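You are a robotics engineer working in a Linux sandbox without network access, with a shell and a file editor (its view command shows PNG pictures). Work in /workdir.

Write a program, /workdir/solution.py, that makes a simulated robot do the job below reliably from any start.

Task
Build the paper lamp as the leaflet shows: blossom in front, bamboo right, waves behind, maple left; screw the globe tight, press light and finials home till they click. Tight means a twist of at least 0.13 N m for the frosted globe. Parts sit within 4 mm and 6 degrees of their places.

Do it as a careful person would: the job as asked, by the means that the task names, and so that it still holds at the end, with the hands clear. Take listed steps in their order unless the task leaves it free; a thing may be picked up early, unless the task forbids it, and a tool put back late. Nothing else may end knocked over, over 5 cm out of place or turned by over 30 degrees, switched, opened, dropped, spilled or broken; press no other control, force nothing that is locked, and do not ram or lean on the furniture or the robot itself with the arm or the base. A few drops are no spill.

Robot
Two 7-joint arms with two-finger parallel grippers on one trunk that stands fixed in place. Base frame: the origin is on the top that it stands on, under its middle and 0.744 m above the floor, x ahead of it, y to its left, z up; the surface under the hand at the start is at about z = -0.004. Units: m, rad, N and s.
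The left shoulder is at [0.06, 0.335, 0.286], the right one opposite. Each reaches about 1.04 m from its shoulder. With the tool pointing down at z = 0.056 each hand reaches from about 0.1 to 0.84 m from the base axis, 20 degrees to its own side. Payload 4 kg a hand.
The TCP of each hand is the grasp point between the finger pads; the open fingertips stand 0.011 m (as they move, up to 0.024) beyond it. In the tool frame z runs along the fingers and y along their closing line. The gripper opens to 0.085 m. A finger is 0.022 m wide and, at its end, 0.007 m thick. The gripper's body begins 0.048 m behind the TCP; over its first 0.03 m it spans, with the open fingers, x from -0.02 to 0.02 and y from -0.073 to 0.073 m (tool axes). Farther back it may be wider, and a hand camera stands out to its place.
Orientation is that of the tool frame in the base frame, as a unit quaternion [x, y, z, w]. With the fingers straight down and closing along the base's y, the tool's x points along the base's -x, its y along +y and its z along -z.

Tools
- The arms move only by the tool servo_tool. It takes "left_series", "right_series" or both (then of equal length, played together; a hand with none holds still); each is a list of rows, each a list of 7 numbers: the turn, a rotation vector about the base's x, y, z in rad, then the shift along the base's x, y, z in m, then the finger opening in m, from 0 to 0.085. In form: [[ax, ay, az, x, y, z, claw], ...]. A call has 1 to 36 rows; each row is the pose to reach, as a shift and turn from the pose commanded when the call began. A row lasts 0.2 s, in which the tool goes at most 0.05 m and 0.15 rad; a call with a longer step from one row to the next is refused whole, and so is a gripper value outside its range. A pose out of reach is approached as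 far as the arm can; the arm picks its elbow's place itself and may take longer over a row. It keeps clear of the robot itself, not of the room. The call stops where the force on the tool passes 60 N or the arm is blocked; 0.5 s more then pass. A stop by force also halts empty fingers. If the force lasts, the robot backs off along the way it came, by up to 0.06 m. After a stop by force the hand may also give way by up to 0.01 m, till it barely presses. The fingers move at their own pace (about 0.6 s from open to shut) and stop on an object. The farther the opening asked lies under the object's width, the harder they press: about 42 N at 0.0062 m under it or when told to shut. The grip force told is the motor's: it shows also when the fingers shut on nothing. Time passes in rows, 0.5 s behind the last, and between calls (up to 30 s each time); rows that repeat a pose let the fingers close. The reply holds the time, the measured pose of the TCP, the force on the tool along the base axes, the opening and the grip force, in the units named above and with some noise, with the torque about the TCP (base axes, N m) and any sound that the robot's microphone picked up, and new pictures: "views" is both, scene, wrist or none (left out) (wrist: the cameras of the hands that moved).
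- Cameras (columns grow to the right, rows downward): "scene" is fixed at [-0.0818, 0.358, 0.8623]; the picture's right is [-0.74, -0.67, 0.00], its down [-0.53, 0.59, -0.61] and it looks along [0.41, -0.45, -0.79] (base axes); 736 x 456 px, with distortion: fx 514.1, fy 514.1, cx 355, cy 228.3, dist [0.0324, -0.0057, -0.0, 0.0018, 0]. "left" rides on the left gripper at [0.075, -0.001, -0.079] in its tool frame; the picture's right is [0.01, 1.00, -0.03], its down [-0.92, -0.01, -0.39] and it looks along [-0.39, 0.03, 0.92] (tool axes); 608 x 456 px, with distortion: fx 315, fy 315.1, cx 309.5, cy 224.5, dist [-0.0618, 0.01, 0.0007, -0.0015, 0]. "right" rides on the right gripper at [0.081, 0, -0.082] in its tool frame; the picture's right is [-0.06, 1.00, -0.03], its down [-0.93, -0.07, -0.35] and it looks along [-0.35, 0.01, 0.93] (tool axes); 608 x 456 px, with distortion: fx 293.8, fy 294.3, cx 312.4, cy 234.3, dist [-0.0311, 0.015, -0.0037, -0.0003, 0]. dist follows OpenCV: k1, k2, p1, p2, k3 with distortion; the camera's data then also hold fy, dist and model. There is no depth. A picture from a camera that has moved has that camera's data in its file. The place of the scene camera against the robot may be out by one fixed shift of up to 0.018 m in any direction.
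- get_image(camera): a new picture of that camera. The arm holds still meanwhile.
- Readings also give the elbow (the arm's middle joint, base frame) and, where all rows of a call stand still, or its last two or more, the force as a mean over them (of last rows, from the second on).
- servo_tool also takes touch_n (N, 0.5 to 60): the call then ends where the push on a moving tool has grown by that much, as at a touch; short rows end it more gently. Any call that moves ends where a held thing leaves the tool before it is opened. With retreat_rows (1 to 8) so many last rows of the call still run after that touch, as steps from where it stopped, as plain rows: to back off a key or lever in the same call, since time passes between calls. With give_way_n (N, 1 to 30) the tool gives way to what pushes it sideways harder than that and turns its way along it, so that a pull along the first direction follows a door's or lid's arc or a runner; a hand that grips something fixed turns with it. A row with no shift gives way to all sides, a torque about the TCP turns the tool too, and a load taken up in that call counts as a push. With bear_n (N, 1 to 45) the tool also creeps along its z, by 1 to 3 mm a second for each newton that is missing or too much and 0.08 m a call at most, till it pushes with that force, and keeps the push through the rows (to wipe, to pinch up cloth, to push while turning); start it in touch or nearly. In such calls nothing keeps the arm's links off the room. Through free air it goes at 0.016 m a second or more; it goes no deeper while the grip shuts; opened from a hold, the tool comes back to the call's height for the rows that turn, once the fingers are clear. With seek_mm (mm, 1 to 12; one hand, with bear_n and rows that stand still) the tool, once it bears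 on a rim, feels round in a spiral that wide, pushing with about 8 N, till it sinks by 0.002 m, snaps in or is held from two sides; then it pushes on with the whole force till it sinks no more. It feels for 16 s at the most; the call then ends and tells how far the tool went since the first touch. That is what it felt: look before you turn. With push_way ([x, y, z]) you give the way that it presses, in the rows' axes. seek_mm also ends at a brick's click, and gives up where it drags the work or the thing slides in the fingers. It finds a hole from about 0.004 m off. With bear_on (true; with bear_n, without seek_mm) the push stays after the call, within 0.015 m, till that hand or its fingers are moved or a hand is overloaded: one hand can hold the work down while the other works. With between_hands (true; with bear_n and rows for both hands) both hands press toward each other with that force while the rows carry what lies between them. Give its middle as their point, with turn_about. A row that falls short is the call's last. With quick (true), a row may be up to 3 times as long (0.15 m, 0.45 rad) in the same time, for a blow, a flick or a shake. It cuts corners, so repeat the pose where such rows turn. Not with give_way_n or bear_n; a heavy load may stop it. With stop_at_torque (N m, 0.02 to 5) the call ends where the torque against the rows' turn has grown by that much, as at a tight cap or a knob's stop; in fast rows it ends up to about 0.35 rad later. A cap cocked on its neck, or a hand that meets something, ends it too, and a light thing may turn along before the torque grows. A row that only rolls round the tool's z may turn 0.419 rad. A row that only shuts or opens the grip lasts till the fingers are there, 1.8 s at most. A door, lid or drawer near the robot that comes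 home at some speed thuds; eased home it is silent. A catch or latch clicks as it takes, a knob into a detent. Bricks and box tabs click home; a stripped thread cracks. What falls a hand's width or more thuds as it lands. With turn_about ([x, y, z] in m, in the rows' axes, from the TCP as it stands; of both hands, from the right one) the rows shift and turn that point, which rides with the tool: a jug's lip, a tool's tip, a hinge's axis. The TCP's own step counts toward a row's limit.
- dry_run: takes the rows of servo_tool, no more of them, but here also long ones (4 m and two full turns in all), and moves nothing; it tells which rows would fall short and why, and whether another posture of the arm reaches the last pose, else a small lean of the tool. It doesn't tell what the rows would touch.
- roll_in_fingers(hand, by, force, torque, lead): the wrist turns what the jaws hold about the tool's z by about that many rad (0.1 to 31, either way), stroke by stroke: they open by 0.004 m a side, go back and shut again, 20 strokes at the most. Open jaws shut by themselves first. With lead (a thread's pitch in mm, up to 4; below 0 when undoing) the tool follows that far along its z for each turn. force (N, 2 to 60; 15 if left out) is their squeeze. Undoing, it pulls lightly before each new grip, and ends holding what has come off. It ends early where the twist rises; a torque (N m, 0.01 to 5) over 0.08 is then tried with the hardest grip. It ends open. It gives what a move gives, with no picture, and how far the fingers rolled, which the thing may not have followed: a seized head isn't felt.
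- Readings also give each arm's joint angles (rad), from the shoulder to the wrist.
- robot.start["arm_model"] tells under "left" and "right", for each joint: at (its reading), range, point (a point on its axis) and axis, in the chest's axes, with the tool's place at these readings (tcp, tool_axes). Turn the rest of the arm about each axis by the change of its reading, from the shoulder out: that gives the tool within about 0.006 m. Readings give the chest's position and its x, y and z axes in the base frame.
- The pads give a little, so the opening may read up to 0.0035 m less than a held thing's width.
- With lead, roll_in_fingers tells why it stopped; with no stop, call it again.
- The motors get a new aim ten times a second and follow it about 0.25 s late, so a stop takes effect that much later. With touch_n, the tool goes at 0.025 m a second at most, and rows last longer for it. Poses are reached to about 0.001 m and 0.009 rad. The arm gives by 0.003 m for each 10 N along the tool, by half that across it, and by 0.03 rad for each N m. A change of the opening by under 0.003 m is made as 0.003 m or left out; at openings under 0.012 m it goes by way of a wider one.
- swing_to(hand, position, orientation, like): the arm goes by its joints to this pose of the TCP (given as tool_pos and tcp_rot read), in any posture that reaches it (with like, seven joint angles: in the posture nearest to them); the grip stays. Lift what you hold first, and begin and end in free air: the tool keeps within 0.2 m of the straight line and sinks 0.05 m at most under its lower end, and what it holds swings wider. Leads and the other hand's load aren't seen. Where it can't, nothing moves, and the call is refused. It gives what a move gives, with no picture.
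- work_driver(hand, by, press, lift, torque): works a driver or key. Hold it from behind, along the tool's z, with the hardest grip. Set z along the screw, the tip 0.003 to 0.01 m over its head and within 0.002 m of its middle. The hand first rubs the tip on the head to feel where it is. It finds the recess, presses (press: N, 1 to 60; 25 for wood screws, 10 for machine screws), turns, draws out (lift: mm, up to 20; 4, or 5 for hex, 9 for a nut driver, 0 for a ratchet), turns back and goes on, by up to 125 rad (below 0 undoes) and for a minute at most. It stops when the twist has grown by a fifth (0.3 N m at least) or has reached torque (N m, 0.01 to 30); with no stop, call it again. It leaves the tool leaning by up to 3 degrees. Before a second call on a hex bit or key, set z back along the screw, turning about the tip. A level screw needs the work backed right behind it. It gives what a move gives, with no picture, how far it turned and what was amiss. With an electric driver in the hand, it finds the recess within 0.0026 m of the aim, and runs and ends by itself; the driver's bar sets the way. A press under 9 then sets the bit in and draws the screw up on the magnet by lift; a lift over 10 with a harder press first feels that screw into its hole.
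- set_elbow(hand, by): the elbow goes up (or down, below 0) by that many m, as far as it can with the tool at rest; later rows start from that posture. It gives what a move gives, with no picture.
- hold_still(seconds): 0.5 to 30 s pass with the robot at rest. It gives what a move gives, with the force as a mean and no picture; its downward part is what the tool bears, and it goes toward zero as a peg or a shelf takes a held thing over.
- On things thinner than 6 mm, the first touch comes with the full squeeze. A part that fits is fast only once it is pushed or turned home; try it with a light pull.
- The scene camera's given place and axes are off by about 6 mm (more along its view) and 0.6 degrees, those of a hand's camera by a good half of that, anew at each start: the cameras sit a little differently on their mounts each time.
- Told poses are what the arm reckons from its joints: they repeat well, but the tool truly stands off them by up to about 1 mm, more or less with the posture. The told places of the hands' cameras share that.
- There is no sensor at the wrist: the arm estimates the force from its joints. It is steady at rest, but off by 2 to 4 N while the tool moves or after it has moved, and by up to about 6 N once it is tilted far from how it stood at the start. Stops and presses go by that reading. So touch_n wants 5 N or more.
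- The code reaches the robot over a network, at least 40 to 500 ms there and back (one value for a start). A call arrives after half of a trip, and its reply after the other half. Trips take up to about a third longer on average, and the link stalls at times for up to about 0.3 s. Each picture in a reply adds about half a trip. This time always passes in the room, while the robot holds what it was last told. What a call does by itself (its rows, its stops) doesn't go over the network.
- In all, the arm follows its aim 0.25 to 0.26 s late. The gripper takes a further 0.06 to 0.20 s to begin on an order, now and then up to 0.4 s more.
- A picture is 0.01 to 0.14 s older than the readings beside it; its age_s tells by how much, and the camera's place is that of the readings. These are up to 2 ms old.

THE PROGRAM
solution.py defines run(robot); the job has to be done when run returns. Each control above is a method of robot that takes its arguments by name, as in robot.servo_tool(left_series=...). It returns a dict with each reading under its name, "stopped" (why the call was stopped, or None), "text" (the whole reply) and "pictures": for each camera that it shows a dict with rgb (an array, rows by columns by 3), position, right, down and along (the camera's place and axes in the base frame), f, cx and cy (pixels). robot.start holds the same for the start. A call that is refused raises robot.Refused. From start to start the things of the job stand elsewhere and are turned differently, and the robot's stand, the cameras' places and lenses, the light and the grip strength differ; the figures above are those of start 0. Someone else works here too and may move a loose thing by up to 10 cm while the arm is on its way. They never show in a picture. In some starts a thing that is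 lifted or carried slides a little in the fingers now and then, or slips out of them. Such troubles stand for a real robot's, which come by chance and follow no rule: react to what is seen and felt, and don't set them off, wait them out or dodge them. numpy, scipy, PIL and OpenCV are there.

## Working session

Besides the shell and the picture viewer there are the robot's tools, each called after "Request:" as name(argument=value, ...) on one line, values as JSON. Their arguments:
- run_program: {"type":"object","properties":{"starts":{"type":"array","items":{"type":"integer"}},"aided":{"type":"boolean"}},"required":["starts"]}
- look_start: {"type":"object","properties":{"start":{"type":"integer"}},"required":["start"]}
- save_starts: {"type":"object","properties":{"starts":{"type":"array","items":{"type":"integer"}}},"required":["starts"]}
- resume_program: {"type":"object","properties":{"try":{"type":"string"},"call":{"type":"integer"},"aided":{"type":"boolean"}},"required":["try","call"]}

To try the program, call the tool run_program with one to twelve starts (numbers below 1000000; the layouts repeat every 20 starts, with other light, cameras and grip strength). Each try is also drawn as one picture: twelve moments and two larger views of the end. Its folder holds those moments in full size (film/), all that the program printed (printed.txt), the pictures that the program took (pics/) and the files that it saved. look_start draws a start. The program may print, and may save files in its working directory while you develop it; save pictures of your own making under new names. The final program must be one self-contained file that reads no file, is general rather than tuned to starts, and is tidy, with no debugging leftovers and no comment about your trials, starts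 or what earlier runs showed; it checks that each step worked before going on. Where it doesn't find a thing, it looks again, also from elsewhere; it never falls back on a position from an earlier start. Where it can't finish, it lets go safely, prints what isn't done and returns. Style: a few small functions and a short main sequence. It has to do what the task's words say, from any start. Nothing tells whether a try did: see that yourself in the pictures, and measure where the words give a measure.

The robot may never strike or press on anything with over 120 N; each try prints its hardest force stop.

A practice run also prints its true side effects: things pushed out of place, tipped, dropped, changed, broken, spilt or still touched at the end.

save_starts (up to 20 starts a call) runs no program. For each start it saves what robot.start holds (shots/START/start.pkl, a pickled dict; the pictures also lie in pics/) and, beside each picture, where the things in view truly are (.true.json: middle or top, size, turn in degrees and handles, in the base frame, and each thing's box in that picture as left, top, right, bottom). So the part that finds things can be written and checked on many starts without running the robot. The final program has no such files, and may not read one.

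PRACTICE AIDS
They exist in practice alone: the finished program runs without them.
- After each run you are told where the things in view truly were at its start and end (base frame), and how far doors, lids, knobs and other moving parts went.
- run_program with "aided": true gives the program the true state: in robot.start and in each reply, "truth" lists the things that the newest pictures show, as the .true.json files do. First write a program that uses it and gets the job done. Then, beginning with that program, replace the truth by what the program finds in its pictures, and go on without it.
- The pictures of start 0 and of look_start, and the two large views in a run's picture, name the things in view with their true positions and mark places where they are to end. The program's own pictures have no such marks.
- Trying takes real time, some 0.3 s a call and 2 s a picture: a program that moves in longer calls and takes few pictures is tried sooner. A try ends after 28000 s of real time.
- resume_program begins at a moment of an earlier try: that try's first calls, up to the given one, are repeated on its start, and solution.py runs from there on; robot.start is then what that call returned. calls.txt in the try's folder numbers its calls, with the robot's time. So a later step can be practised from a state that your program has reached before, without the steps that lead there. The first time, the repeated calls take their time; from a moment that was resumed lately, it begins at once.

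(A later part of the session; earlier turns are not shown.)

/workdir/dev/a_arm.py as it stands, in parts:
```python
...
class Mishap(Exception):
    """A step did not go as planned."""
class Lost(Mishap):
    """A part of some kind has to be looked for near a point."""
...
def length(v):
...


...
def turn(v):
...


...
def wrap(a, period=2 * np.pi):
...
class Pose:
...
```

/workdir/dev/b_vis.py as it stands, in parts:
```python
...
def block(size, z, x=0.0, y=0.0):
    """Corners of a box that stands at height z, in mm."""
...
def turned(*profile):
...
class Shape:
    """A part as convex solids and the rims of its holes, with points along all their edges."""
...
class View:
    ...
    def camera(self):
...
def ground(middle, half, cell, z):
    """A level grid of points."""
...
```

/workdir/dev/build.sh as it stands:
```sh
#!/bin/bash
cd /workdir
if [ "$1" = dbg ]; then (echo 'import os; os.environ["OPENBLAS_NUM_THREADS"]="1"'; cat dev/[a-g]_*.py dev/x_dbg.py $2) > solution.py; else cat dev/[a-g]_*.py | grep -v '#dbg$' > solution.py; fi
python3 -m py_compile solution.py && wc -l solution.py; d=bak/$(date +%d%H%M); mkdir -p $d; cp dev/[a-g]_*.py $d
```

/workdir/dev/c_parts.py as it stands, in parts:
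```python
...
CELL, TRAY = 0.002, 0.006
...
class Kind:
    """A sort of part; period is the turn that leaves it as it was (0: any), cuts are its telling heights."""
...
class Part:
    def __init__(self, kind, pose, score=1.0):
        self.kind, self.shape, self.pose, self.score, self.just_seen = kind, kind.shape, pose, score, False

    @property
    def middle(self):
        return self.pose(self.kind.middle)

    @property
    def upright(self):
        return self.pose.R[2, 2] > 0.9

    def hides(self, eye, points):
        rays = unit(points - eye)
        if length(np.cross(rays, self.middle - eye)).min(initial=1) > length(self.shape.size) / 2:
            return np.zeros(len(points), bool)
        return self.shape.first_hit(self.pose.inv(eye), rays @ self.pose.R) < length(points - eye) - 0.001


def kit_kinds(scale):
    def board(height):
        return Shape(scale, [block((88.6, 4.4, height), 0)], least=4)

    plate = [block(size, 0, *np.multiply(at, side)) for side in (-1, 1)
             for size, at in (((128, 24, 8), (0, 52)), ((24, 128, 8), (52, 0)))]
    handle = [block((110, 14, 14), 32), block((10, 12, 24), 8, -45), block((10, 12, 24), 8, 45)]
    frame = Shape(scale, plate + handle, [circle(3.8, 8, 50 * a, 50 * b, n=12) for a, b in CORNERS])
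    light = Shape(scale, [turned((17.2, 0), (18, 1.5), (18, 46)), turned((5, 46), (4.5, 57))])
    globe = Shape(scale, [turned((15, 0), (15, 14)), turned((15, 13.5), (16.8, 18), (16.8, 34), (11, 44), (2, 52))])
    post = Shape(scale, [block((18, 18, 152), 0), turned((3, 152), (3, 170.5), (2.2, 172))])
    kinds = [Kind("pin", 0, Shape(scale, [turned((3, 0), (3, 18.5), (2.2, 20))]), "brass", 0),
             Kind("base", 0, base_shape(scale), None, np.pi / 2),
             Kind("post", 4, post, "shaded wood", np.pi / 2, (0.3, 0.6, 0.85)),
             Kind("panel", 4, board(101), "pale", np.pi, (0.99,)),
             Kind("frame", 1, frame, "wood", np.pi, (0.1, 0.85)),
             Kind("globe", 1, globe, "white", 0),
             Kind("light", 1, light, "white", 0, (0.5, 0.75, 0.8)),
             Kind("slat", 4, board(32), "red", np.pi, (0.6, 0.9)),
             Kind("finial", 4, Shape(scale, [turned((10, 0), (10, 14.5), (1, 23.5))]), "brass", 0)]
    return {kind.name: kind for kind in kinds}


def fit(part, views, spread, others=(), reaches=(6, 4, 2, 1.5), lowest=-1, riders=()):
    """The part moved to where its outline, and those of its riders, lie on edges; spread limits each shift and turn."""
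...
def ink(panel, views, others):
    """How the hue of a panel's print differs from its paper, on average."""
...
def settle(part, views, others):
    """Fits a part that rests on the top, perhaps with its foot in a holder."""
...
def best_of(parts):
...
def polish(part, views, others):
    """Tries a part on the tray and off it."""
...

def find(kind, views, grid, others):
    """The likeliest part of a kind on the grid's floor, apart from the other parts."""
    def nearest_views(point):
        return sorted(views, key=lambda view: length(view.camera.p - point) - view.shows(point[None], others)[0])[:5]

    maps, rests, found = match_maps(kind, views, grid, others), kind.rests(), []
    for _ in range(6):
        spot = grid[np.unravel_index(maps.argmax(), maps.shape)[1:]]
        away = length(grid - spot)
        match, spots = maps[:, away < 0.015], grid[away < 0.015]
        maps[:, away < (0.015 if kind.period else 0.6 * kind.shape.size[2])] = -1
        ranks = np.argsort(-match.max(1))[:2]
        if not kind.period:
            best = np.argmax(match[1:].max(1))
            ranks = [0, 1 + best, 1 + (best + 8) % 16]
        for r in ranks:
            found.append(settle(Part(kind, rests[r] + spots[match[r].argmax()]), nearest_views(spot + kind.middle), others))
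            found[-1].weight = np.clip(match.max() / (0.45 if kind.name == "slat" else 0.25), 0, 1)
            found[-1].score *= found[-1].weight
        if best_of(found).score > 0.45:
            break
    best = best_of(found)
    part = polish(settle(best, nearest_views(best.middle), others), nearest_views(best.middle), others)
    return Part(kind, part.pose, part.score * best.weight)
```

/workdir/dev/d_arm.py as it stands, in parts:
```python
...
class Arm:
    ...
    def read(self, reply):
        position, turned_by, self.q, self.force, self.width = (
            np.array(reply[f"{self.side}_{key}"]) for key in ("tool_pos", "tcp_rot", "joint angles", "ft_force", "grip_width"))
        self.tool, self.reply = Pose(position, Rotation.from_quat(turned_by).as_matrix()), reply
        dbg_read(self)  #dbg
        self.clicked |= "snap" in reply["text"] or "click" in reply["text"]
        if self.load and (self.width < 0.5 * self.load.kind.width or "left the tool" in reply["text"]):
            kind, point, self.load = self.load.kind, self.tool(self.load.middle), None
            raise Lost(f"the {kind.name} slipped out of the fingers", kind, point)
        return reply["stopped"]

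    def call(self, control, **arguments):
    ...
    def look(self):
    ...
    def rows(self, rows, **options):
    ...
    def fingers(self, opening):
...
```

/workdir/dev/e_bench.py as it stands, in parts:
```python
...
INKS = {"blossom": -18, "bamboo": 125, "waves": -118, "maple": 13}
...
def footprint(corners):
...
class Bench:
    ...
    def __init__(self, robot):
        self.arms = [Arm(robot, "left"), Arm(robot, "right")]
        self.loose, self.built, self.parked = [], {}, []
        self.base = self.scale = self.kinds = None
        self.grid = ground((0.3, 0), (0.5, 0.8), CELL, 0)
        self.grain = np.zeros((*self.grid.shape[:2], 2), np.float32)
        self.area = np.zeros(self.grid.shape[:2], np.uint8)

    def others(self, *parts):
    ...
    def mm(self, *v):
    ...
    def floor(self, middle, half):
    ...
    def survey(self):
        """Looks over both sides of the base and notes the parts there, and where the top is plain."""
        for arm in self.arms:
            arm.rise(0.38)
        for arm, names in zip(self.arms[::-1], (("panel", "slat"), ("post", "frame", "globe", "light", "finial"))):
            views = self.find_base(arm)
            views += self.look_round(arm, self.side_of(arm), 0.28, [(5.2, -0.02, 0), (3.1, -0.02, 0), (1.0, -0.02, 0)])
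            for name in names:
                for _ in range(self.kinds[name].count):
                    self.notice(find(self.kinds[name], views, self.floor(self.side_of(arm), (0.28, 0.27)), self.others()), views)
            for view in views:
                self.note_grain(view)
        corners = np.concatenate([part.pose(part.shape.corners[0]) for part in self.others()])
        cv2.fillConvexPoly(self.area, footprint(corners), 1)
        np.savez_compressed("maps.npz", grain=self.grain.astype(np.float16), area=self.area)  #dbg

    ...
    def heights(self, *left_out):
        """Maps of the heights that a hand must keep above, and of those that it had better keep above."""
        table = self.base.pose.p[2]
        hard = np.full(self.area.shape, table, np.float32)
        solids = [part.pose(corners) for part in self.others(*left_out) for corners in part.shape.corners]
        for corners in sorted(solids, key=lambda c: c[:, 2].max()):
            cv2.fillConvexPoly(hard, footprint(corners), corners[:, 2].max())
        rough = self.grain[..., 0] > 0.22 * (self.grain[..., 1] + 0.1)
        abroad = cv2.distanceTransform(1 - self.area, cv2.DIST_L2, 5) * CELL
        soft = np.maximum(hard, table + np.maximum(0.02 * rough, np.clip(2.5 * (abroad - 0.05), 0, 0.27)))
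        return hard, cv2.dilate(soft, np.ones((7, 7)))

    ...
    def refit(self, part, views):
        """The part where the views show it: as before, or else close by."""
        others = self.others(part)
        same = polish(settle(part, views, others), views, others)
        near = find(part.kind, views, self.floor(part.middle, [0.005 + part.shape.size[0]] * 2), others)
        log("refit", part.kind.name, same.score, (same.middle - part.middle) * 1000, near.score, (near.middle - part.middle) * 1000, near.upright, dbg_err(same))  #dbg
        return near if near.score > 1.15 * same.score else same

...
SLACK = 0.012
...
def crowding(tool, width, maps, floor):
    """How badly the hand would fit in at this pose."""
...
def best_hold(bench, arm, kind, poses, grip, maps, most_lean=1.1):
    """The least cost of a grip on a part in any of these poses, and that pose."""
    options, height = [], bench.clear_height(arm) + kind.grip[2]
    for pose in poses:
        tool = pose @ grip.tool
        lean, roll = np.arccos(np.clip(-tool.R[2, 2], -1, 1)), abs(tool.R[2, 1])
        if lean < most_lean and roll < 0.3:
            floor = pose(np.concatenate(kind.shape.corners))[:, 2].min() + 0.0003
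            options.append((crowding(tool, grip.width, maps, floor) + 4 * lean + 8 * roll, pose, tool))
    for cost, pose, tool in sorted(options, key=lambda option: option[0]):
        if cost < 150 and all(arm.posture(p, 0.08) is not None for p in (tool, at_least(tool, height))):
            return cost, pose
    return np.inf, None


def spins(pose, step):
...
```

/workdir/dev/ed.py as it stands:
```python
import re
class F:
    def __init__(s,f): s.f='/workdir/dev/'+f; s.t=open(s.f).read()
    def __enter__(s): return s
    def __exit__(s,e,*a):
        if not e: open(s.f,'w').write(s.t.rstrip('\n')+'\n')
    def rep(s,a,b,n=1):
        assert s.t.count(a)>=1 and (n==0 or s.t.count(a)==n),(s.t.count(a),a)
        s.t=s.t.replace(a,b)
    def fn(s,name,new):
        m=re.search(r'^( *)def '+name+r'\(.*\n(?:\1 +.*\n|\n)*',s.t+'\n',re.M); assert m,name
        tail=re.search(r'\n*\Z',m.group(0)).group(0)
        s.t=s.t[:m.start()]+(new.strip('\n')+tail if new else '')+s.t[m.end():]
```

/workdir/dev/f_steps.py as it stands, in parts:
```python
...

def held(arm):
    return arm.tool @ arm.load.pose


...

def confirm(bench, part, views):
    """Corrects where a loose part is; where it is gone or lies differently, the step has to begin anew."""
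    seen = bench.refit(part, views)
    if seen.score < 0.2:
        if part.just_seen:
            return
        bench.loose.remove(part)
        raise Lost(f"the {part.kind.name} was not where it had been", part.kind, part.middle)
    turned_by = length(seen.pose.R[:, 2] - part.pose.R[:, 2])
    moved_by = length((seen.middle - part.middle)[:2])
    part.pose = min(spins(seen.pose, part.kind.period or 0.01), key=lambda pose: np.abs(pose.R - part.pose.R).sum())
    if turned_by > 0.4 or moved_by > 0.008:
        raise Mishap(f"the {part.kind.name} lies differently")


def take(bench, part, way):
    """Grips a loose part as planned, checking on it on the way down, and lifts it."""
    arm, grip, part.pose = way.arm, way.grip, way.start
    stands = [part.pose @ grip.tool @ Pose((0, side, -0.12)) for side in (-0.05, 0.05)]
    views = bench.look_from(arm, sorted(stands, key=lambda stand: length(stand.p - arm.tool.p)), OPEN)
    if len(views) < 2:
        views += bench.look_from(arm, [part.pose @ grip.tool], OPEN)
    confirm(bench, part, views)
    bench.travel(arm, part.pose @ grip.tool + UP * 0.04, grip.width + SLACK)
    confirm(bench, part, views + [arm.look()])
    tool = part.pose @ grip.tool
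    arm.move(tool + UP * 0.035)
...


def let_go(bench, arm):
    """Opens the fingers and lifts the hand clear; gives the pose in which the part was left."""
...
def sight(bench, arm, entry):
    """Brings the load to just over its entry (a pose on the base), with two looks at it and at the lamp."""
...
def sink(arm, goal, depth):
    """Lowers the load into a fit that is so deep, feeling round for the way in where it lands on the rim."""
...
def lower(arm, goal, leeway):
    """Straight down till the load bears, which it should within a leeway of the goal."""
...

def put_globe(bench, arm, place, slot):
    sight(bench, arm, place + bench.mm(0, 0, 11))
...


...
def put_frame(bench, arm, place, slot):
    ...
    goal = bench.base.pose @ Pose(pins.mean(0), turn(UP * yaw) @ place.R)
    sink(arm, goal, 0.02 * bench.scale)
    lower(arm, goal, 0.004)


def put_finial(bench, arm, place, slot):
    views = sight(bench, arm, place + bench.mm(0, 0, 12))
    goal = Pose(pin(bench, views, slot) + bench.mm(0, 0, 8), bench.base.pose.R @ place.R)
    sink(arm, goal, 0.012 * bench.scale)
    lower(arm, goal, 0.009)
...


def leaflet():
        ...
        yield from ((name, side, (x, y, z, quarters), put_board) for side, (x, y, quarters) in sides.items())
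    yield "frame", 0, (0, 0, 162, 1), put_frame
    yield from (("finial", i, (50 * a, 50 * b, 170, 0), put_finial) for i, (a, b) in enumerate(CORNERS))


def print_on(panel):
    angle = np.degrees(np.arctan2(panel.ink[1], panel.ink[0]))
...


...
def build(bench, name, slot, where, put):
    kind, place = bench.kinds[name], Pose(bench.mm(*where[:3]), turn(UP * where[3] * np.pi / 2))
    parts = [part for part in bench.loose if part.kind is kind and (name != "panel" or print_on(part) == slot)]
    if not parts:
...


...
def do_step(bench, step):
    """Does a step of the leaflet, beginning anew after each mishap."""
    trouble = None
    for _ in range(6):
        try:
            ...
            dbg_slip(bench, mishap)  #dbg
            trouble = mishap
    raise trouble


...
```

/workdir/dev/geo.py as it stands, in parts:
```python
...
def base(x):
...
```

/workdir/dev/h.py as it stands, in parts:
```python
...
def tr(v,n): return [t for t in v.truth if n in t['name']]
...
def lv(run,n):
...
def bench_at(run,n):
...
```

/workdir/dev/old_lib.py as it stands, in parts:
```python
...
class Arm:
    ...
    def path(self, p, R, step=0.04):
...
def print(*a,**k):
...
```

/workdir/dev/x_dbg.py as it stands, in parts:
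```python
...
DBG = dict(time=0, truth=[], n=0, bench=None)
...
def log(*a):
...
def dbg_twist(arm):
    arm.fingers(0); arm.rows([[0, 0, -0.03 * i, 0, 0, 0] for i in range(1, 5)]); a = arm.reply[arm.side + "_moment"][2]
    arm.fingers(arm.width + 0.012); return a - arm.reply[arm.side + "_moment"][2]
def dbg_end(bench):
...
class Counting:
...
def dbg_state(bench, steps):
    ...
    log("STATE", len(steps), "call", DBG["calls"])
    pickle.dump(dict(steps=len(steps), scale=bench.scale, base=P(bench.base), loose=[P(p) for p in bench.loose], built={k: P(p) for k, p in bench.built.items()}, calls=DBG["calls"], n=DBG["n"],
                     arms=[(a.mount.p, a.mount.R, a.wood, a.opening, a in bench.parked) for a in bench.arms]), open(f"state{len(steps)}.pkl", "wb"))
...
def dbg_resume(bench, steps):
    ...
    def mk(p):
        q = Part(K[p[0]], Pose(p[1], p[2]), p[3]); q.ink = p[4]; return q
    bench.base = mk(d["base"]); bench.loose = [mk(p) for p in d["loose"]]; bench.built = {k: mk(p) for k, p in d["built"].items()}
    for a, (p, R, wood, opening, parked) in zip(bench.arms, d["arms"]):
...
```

View /workdir/v/m.jpg

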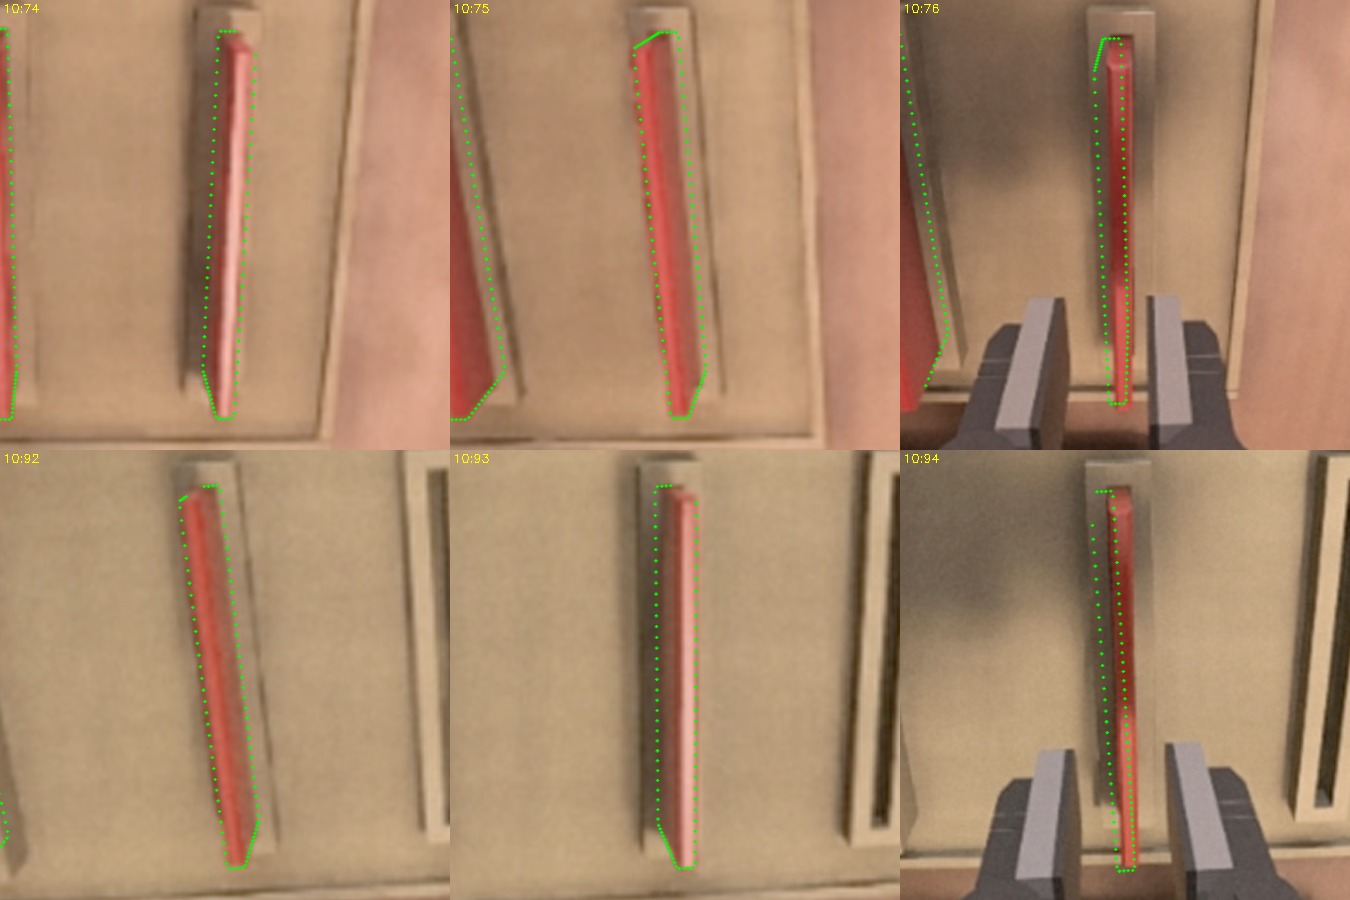

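```bash
cd /workdir/dev; python3 - <<'E'
from ed import F
with F('c_parts.py') as f:
    f.rep('''             Kind("base", 0,''','''             Kind("holder", 0, Shape(scale, [block((33, 33, 21), 0)]), None, np.pi / 2),
             Kind("base", 0,''')
    f.fn('polish','''def polish(part, views, others, floors):
    """Tries a part on floors that much higher or lower, and a post also turned."""
    eye = np.mean([view.camera.p for view in views], 0) - part.middle
    if part.kind.name == "post" and part.upright:
        part = best_of([part, settle(Part(part.kind, part.pose @ Pose(R=turn(UP * 0.8))), views, others)])
    rival = best_of([part] + [settle(Part(part.kind, part.pose + eye * step / eye[2]), views, others) for step in floors])
    return rival if rival.score > (1.6 if part.kind.name in ("slat", "post") else 1.07) * part.score else part
''')
    f.rep("def find(kind, views, grid, others):","def find(kind, views, grid, others, floors=(-TRAY,)):")
    f.rep("nearest_views(best.middle), others)\n    return","nearest_views(best.middle), others, floors)\n    return")
    f.rep('''    @property
    def upright(self):''','''    @property
    def corners(self):
        return self.pose(np.concatenate(self.shape.corners))

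    @property
    def upright(self):''')
    f.rep("self.kind, self.shape, self.pose, self.score, self.just_seen = kind, kind.shape, pose, score, False","self.kind, self.shape, self.pose, self.score, self.just_seen = kind, kind.shape, pose, score, False")
with F('e_bench.py') as f:
    f.rep("self.loose, self.built, self.parked = [], {}, []","self.loose, self.built, self.holders, self.parked, self.failed_at = [], {}, [], [], []")
    f.rep('''        corners = np.concatenate([part.pose(part.shape.corners[0]) for part in self.others()])
        cv2.fillConvexPoly(self.area, footprint(corners), 1)
''','''        cv2.fillConvexPoly(self.area, footprint(np.concatenate([part.corners for part in self.others()])), 1)
        self.holders = [Part(self.kinds["holder"], part.pose) for part in self.loose if part.kind.name == "post"]
''')
    f.rep("for part in self.others(*left_out) for corners","for part in self.others(*left_out) + self.holders for corners")
    f.rep('''        same = polish(settle(part, views, others), views, others)
        near = find(part.kind, views, self.floor(part.middle, [0.005 + part.shape.size[0]] * 2), others)
''','''        floor = ground(part.middle, [0.005 + part.shape.size[0]] * 2, CELL, part.corners[:, 2].min())
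        same, near = settle(part, views, others), find(part.kind, views, floor, others, ())
''')
    f.rep('''            options.append((crowding(tool, grip.width, maps, floor) + 4 * lean + 8 * roll, pose, tool))
''','''            alike = vec(*(tool.R[:, 1] @ old.R[:, 1] for old in bench.failed_at if length((old.p - tool.p)[:2]) < 0.02))
            awkward = 4 * lean + 8 * roll + 5 * np.sum(alike > 0.7) + 3 * np.sum(alike < -0.7)
            options.append((crowding(tool, grip.width, maps, floor) + awkward, pose, tool))
''')
with F('f_steps.py') as f:
    f.fn('confirm','''def confirm(bench, part, views):
    """The pose of a loose part in the views; where it is gone or lies differently, the step has to begin anew."""
    seen = bench.refit(part, views)
    newest = fit(seen, views[-1:], (0.002, 0.002, 0.001, 0, 0, 0.05), bench.others(part))
    if seen.score < 0.2 or newest.score < 0.11:
        if part.just_seen:
            return part.pose
        bench.loose.remove(part)
        raise Lost(f"the {part.kind.name} was not where it had been", part.kind, part.middle)
    if length(seen.pose.R[:, 2] - part.pose.R[:, 2]) > 0.4 or length((seen.middle - part.middle)[:2]) > 0.008:
        part.pose = seen.pose
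        raise Mishap(f"the {part.kind.name} lies differently")
    return min(spins(seen.pose, part.kind.period or 0.01), key=lambda pose: np.abs(pose.R - part.pose.R).sum())
''')
    f.rep("    confirm(bench, part, views + [arm.look()])","    part.pose = confirm(bench, part, views + [arm.look()])")
    f.rep('''    arm.fingers(0)
    if abs(arm.width''','''    # A post's first grip may wedge it in its holder; letting go once frees it.
    for opening in (0, grip.width + 0.006, 0) if part.kind.name == "post" else (0,):
        arm.fingers(opening)
    if abs(arm.width''')
    f.fn('put_globe','''def twist(arm, force):
    """Turns the load a little while pressing on it; gives the twist that it took, felt as the fingers let go."""
    arm.fingers(0)
    arm.rows([(0, 0, -0.03 * max(0, i), 0, 0, 0) for i in range(-6, 9)], bear_n=force, push_way=[0, 0, -1])
    moment = arm.moment[2]
    arm.fingers(arm.width + SLACK)
    log("  twist", force, moment - arm.moment[2])  #dbg
    return moment - arm.moment[2]


def put_globe(bench, arm, place, slot):
    """Screws the globe on; pressing keeps the light from turning along in its seat."""
    sight(bench, arm, place + bench.mm(0, 0, 11))
    sink(arm, bench.base.pose @ place, 0.0115 * bench.scale)
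    stopped = arm.call("roll_in_fingers", by=15, lead=1.5, torque=0.18)
    for _ in range(3):
        if not stopped:
            arm.call("roll_in_fingers", by=8, lead=1.5, torque=0.18)
        if any(twist(arm, force) > TIGHT for force in (8, 22, 36)):
            log("  globe", (held(arm).p - (bench.base.pose @ place).p) * 1000)  #dbg
            return
        stopped = None
    let_go(bench, arm)
    raise Mishap("the globe did not come tight")
''')
    f.rep('''def held(arm):''','''TIGHT = 0.19


def held(arm):''')
    f.rep('''    sink(arm, goal, 0.02 * bench.scale)
    lower(arm, goal, 0.004)
''','''    sink(arm, goal, 0.02 * bench.scale)
    lower(arm, goal, 0.007)
''')
    f.rep("bench.mm(0, 0, 8), bench.base.pose.R","bench.mm(0, 0, 9), bench.base.pose.R")
    f.rep("sink(arm, goal, 0.012 * bench.scale)","sink(arm, goal, 0.011 * bench.scale)")
    f.rep("(0, 0, 162, 1)","(0, 0, 163.3, 1)")
    f.rep("50 * b, 170, 0)","50 * b, 171, 0)")
    f.fn('print_on','''def panels_with(bench, picture):
    """The loose panel, if any, that gets this picture when all are matched to the pictures by their inks."""
    panels = [part for part in bench.loose if part.kind.name == "panel"]
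    names = [name for name in INKS if ("panel", name) not in bench.built]

    def mismatch(order):
        return sum(wrap(INKS[name] - np.degrees(np.arctan2(*panel.ink[::-1])), 360)**2 for name, panel in zip(order, panels))

    order = min(itertools.permutations(names), key=mismatch)
    return [panel for name, panel in zip(order, panels) if name == picture]
''')
    f.rep('''    parts = [part for part in bench.loose if part.kind is kind and (name != "panel" or print_on(part) == slot)]''','''    parts = panels_with(bench, slot) if name == "panel" else [part for part in bench.loose if part.kind is kind]''')
    f.rep('''    trouble = None
    for _ in range(6):''','''    trouble, bench.failed_at = None, []
    for _ in range(6):''')
    f.rep('''            trouble = mishap
''','''            trouble = mishap
            bench.failed_at += [arm.tool for arm in bench.arms]
''')
with F('d_arm.py') as f:
    f.rep('''        position, turned_by, self.q, self.force, self.width = (
            np.array(reply[f"{self.side}_{key}"]) for key in ("tool_pos", "tcp_rot", "joint angles", "ft_force", "grip_width"))
''','''        position, turned_by, self.q, self.moment, self.width = (
            np.array(reply[f"{self.side}_{key}"]) for key in ("tool_pos", "tcp_rot", "joint angles", "moment", "grip_width"))
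        self.force = np.array(reply[f"{self.side}_ft_force"])  #dbg
''')
with F('x_dbg.py') as f:
    f.rep('calls=DBG["calls"], n=','holders=[P(p) for p in bench.holders], calls=DBG["calls"], n=')
    f.rep('''bench.base = mk(d["base"]);''','''bench.base = mk(d["base"]); bench.holders = [mk(p) for p in d.get("holders", [])];''')
E
export OPENBLAS_NUM_THREADS=1; (python3 t_conf.py 018/2 018/3 018/4 018/5 018/7 017/0 017/1 > /tmp/a.txt 2>&1 &  python3 t_conf.py 018/9 018/10 018/104 017/6 017/7 017/5 > /tmp/b.txt 2>&1; wait; cat /tmp/a.txt /tmp/b.txt)
```

```text
018_start2  pa58 pa49 pa61(!2.1,0) pa66 sl59(!1.9,-0) sl69 sl46(!2.7,0) sl58 4s
018_start2  po64 po59 po60 po54 fr47 gl76 li43 fi49 fi59 fi60 fi58 8s
018_start3  pa49 pa49 pa61 pa66 sl60 sl60 sl45 sl40 5s
018_start3  po65(!1.8,2) po58 po62 po54 fr51 gl69 li47 fi62 fi51 fi53 fi56 8s
018_start4  pa54 pa55 pa64 pa65 sl70 sl66 sl47 sl42 5s
018_start4  po54 po60 po65 po66 fr44 gl65 li48 fi46 fi52 fi46 fi45 9s
018_start5  pa54 pa55 pa45 pa42 sl63 sl58 sl48 sl40 5s
018_start5  po53 po57 po55 po48 fr39 gl56 li42 fi47 fi46 fi48 fi53 8s
018_start7  pa50 pa50 pa67 pa72 sl73 sl63 sl62 sl55 4s
018_start7  po58 po50(!1.2,-4) po50 po57 fr35 gl58 li43 fi47 fi49 fi46 fi42 8s
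017_start0  pa54 pa56 pa65 pa65 sl57 sl63 sl60 sl63 4s
017_start0  po61 po58 po64 po59 fr40 gl41 li45 fi51 fi53 fi58 fi57 9s
017_start1  pa59 pa59 pa71(!2.1,-0) pa73 sl65 sl63 sl66 sl61 4s
017_start1  po68 po62 po54 po63 fr44 gl61 li56 fi54 fi52 fi57 fi40 9s
018_start9  pa51 pa57 pa49 pa60 sl66 sl45 sl46 sl48 4s
018_start9  po61 po53 po53 po58(!1.0,3) fr45 gl60 li41 fi46 fi42 fi42 fi40 10s
018_start10  pa63 pa57 pa53 pa67 sl63 sl65 sl61 sl60 3s
018_start10  po61 po59 po57 po68 fr43 gl61 li30 fi49 fi50 fi55 fi56 9s
018_start104  pa52(!2.3,0) pa47(!2.6,1) pa62(!2.5,0) pa60(!2.1,1) sl76(!2.4,-0) sl68(!2.3,0) sl63(!2.0,-0) sl62 4s
018_start104  po72 po54 po57 po64 fr48 gl68 li51 fi53 fi51 fi54 fi55 8s
017_start6  pa58 pa53 pa69 pa69 sl72 sl71 sl68 sl48 4s
017_start6  po64 po60 po50 po48 fr45 gl64 li31 fi53 fi50 fi50 fi26 9s
017_start7  pa50 pa50 pa67 pa74 sl71 sl64 sl64 sl58 4s
017_start7  po59 po53(!2.0,0) po52 po57(!2.1,-0) fr34(!1.9,-0) gl60 li41 fi50 fi46 fi44 fi45 9s
017_start5  pa56 pa55 pa45 pa42 sl57 sl60 sl46 sl40 5s
017_start5  po57 po58 po56 po50 fr40 gl55 li42 fi45 fi50 fi56 fi45 9s
```

```bash
cd /workdir/dev; cat > t_refit.py <<'E'
# replay confirm() on logged takes: t_refit.py runglob [I N]
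from h import *
import re
I,N=map(int,sys.argv[2:4]) if len(sys.argv)>2 else (0,1)
for d in sorted(glob.glob(f'../runs/{sys.argv[1]}'))[I::N]:
    run=os.path.basename(d); L=open(d+'/log.txt').read(); out=''
    for m in re.finditer(r'#(\d+) PLAN (\w+) \[(\S+) (\S+)(?:(?!PLAN).)*?#(\d+) refit(?:(?!PLAN).)*?#(\d+) refit',L,re.S):
        a,b,k=int(m[1])+1,int(m[6]),m[2]; B,v=bench_at(run,a); vs=[lv(run,n) for n in range(a,b+1)]
        p=min([p for p in B.loose if p.kind.name==k],key=lambda p:length(p.middle[:2]-(float(m[3]),float(m[4]))))
        try: confirm(B,p,vs[:-1]); p.pose=confirm(B,p,vs)
        except Mishap as e: out+=f' [{k}#{b}: {str(e)[-22:]}]'; continue
        T=[t for x in vs for t in tr(x,k)]; out+=' '+k[:2]
        if not T: continue
        t=min(T,key=lambda t:length(p.middle-t['centre'])); e=(p.middle-t['centre'])*1000
        y=wrap(np.degrees(np.arctan2(p.pose.R[1,0],p.pose.R[0,0]))-t['yaw'],90) if p.kind.period else 0
        if length(e)>2 or abs(y)>2.5: out+=f'(#{b} {e.round(1)} {y:.0f}deg tilt{t["tilt"]})'
    print(run,out)
E
export OPENBLAS_NUM_THREADS=1; (python3 t_refit.py '018_*' 0 2 > /tmp/a.txt 2>&1 &  python3 t_refit.py '018_*' 1 2 > /tmp/b.txt 2>&1; wait; cat /tmp/a.txt /tmp/b.txt)
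```

```text
018_start10  li li li gl po po po po sl sl sl sl pa pa pa pa fr fr fr(#153 [-0.4  0.3  1.9] 0deg tilt0) fi fi fi fi
018_start11  li gl gl gl po po po [post#99:  not where it had been] po po
018_start3  li li li gl gl po po po po(#66 [-0.3  0.9  0.8] 3deg tilt0) sl sl sl sl sl pa pa pa pa fr fi fi fi fi fi fi fi
018_start5  li gl gl gl po po po
018_start8  li gl gl gl(#32 [-1.   2.1 -5.5] 0deg tilt0) po po po
018_start104  li gl gl(#30 [-1.9 -1.3  1. ] 0deg tilt0) po po po po po(#66 [ 0.3 -1.1 -6.5] -1deg tilt0) po(#74 [ 0.8 -0.2 -8.4] 1deg tilt0) po(#82 [  0.5  -0.4 -10.7] -0deg tilt0)
018_start2  li li gl gl po po [post#85:  not where it had been] po po po
018_start4  li [globe#26:  not where it had been] gl gl gl po po po po po po
018_start7  li li li gl po po po po(#83 [-0.8 -0.2  0.3] -3deg tilt0)
018_start9  [light#19:  not where it had been] li gl gl po po po po po [post#94:  post lies differently] po
```

```bash
cd /workdir/dev; python3 - <<'E'
from ed import F
with F('e_bench.py') as f:
    f.rep('''        same, near = settle(part, views, others), find(part.kind, views, floor, others, ())
''','''        floors = () if part.kind.period else (-TRAY, TRAY)
        same = polish(settle(part, views, others), views, others, floors)
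        near = find(part.kind, views, floor, others, floors)
''')
E
./build.sh dbg
```

```text
1465 solution.py
```

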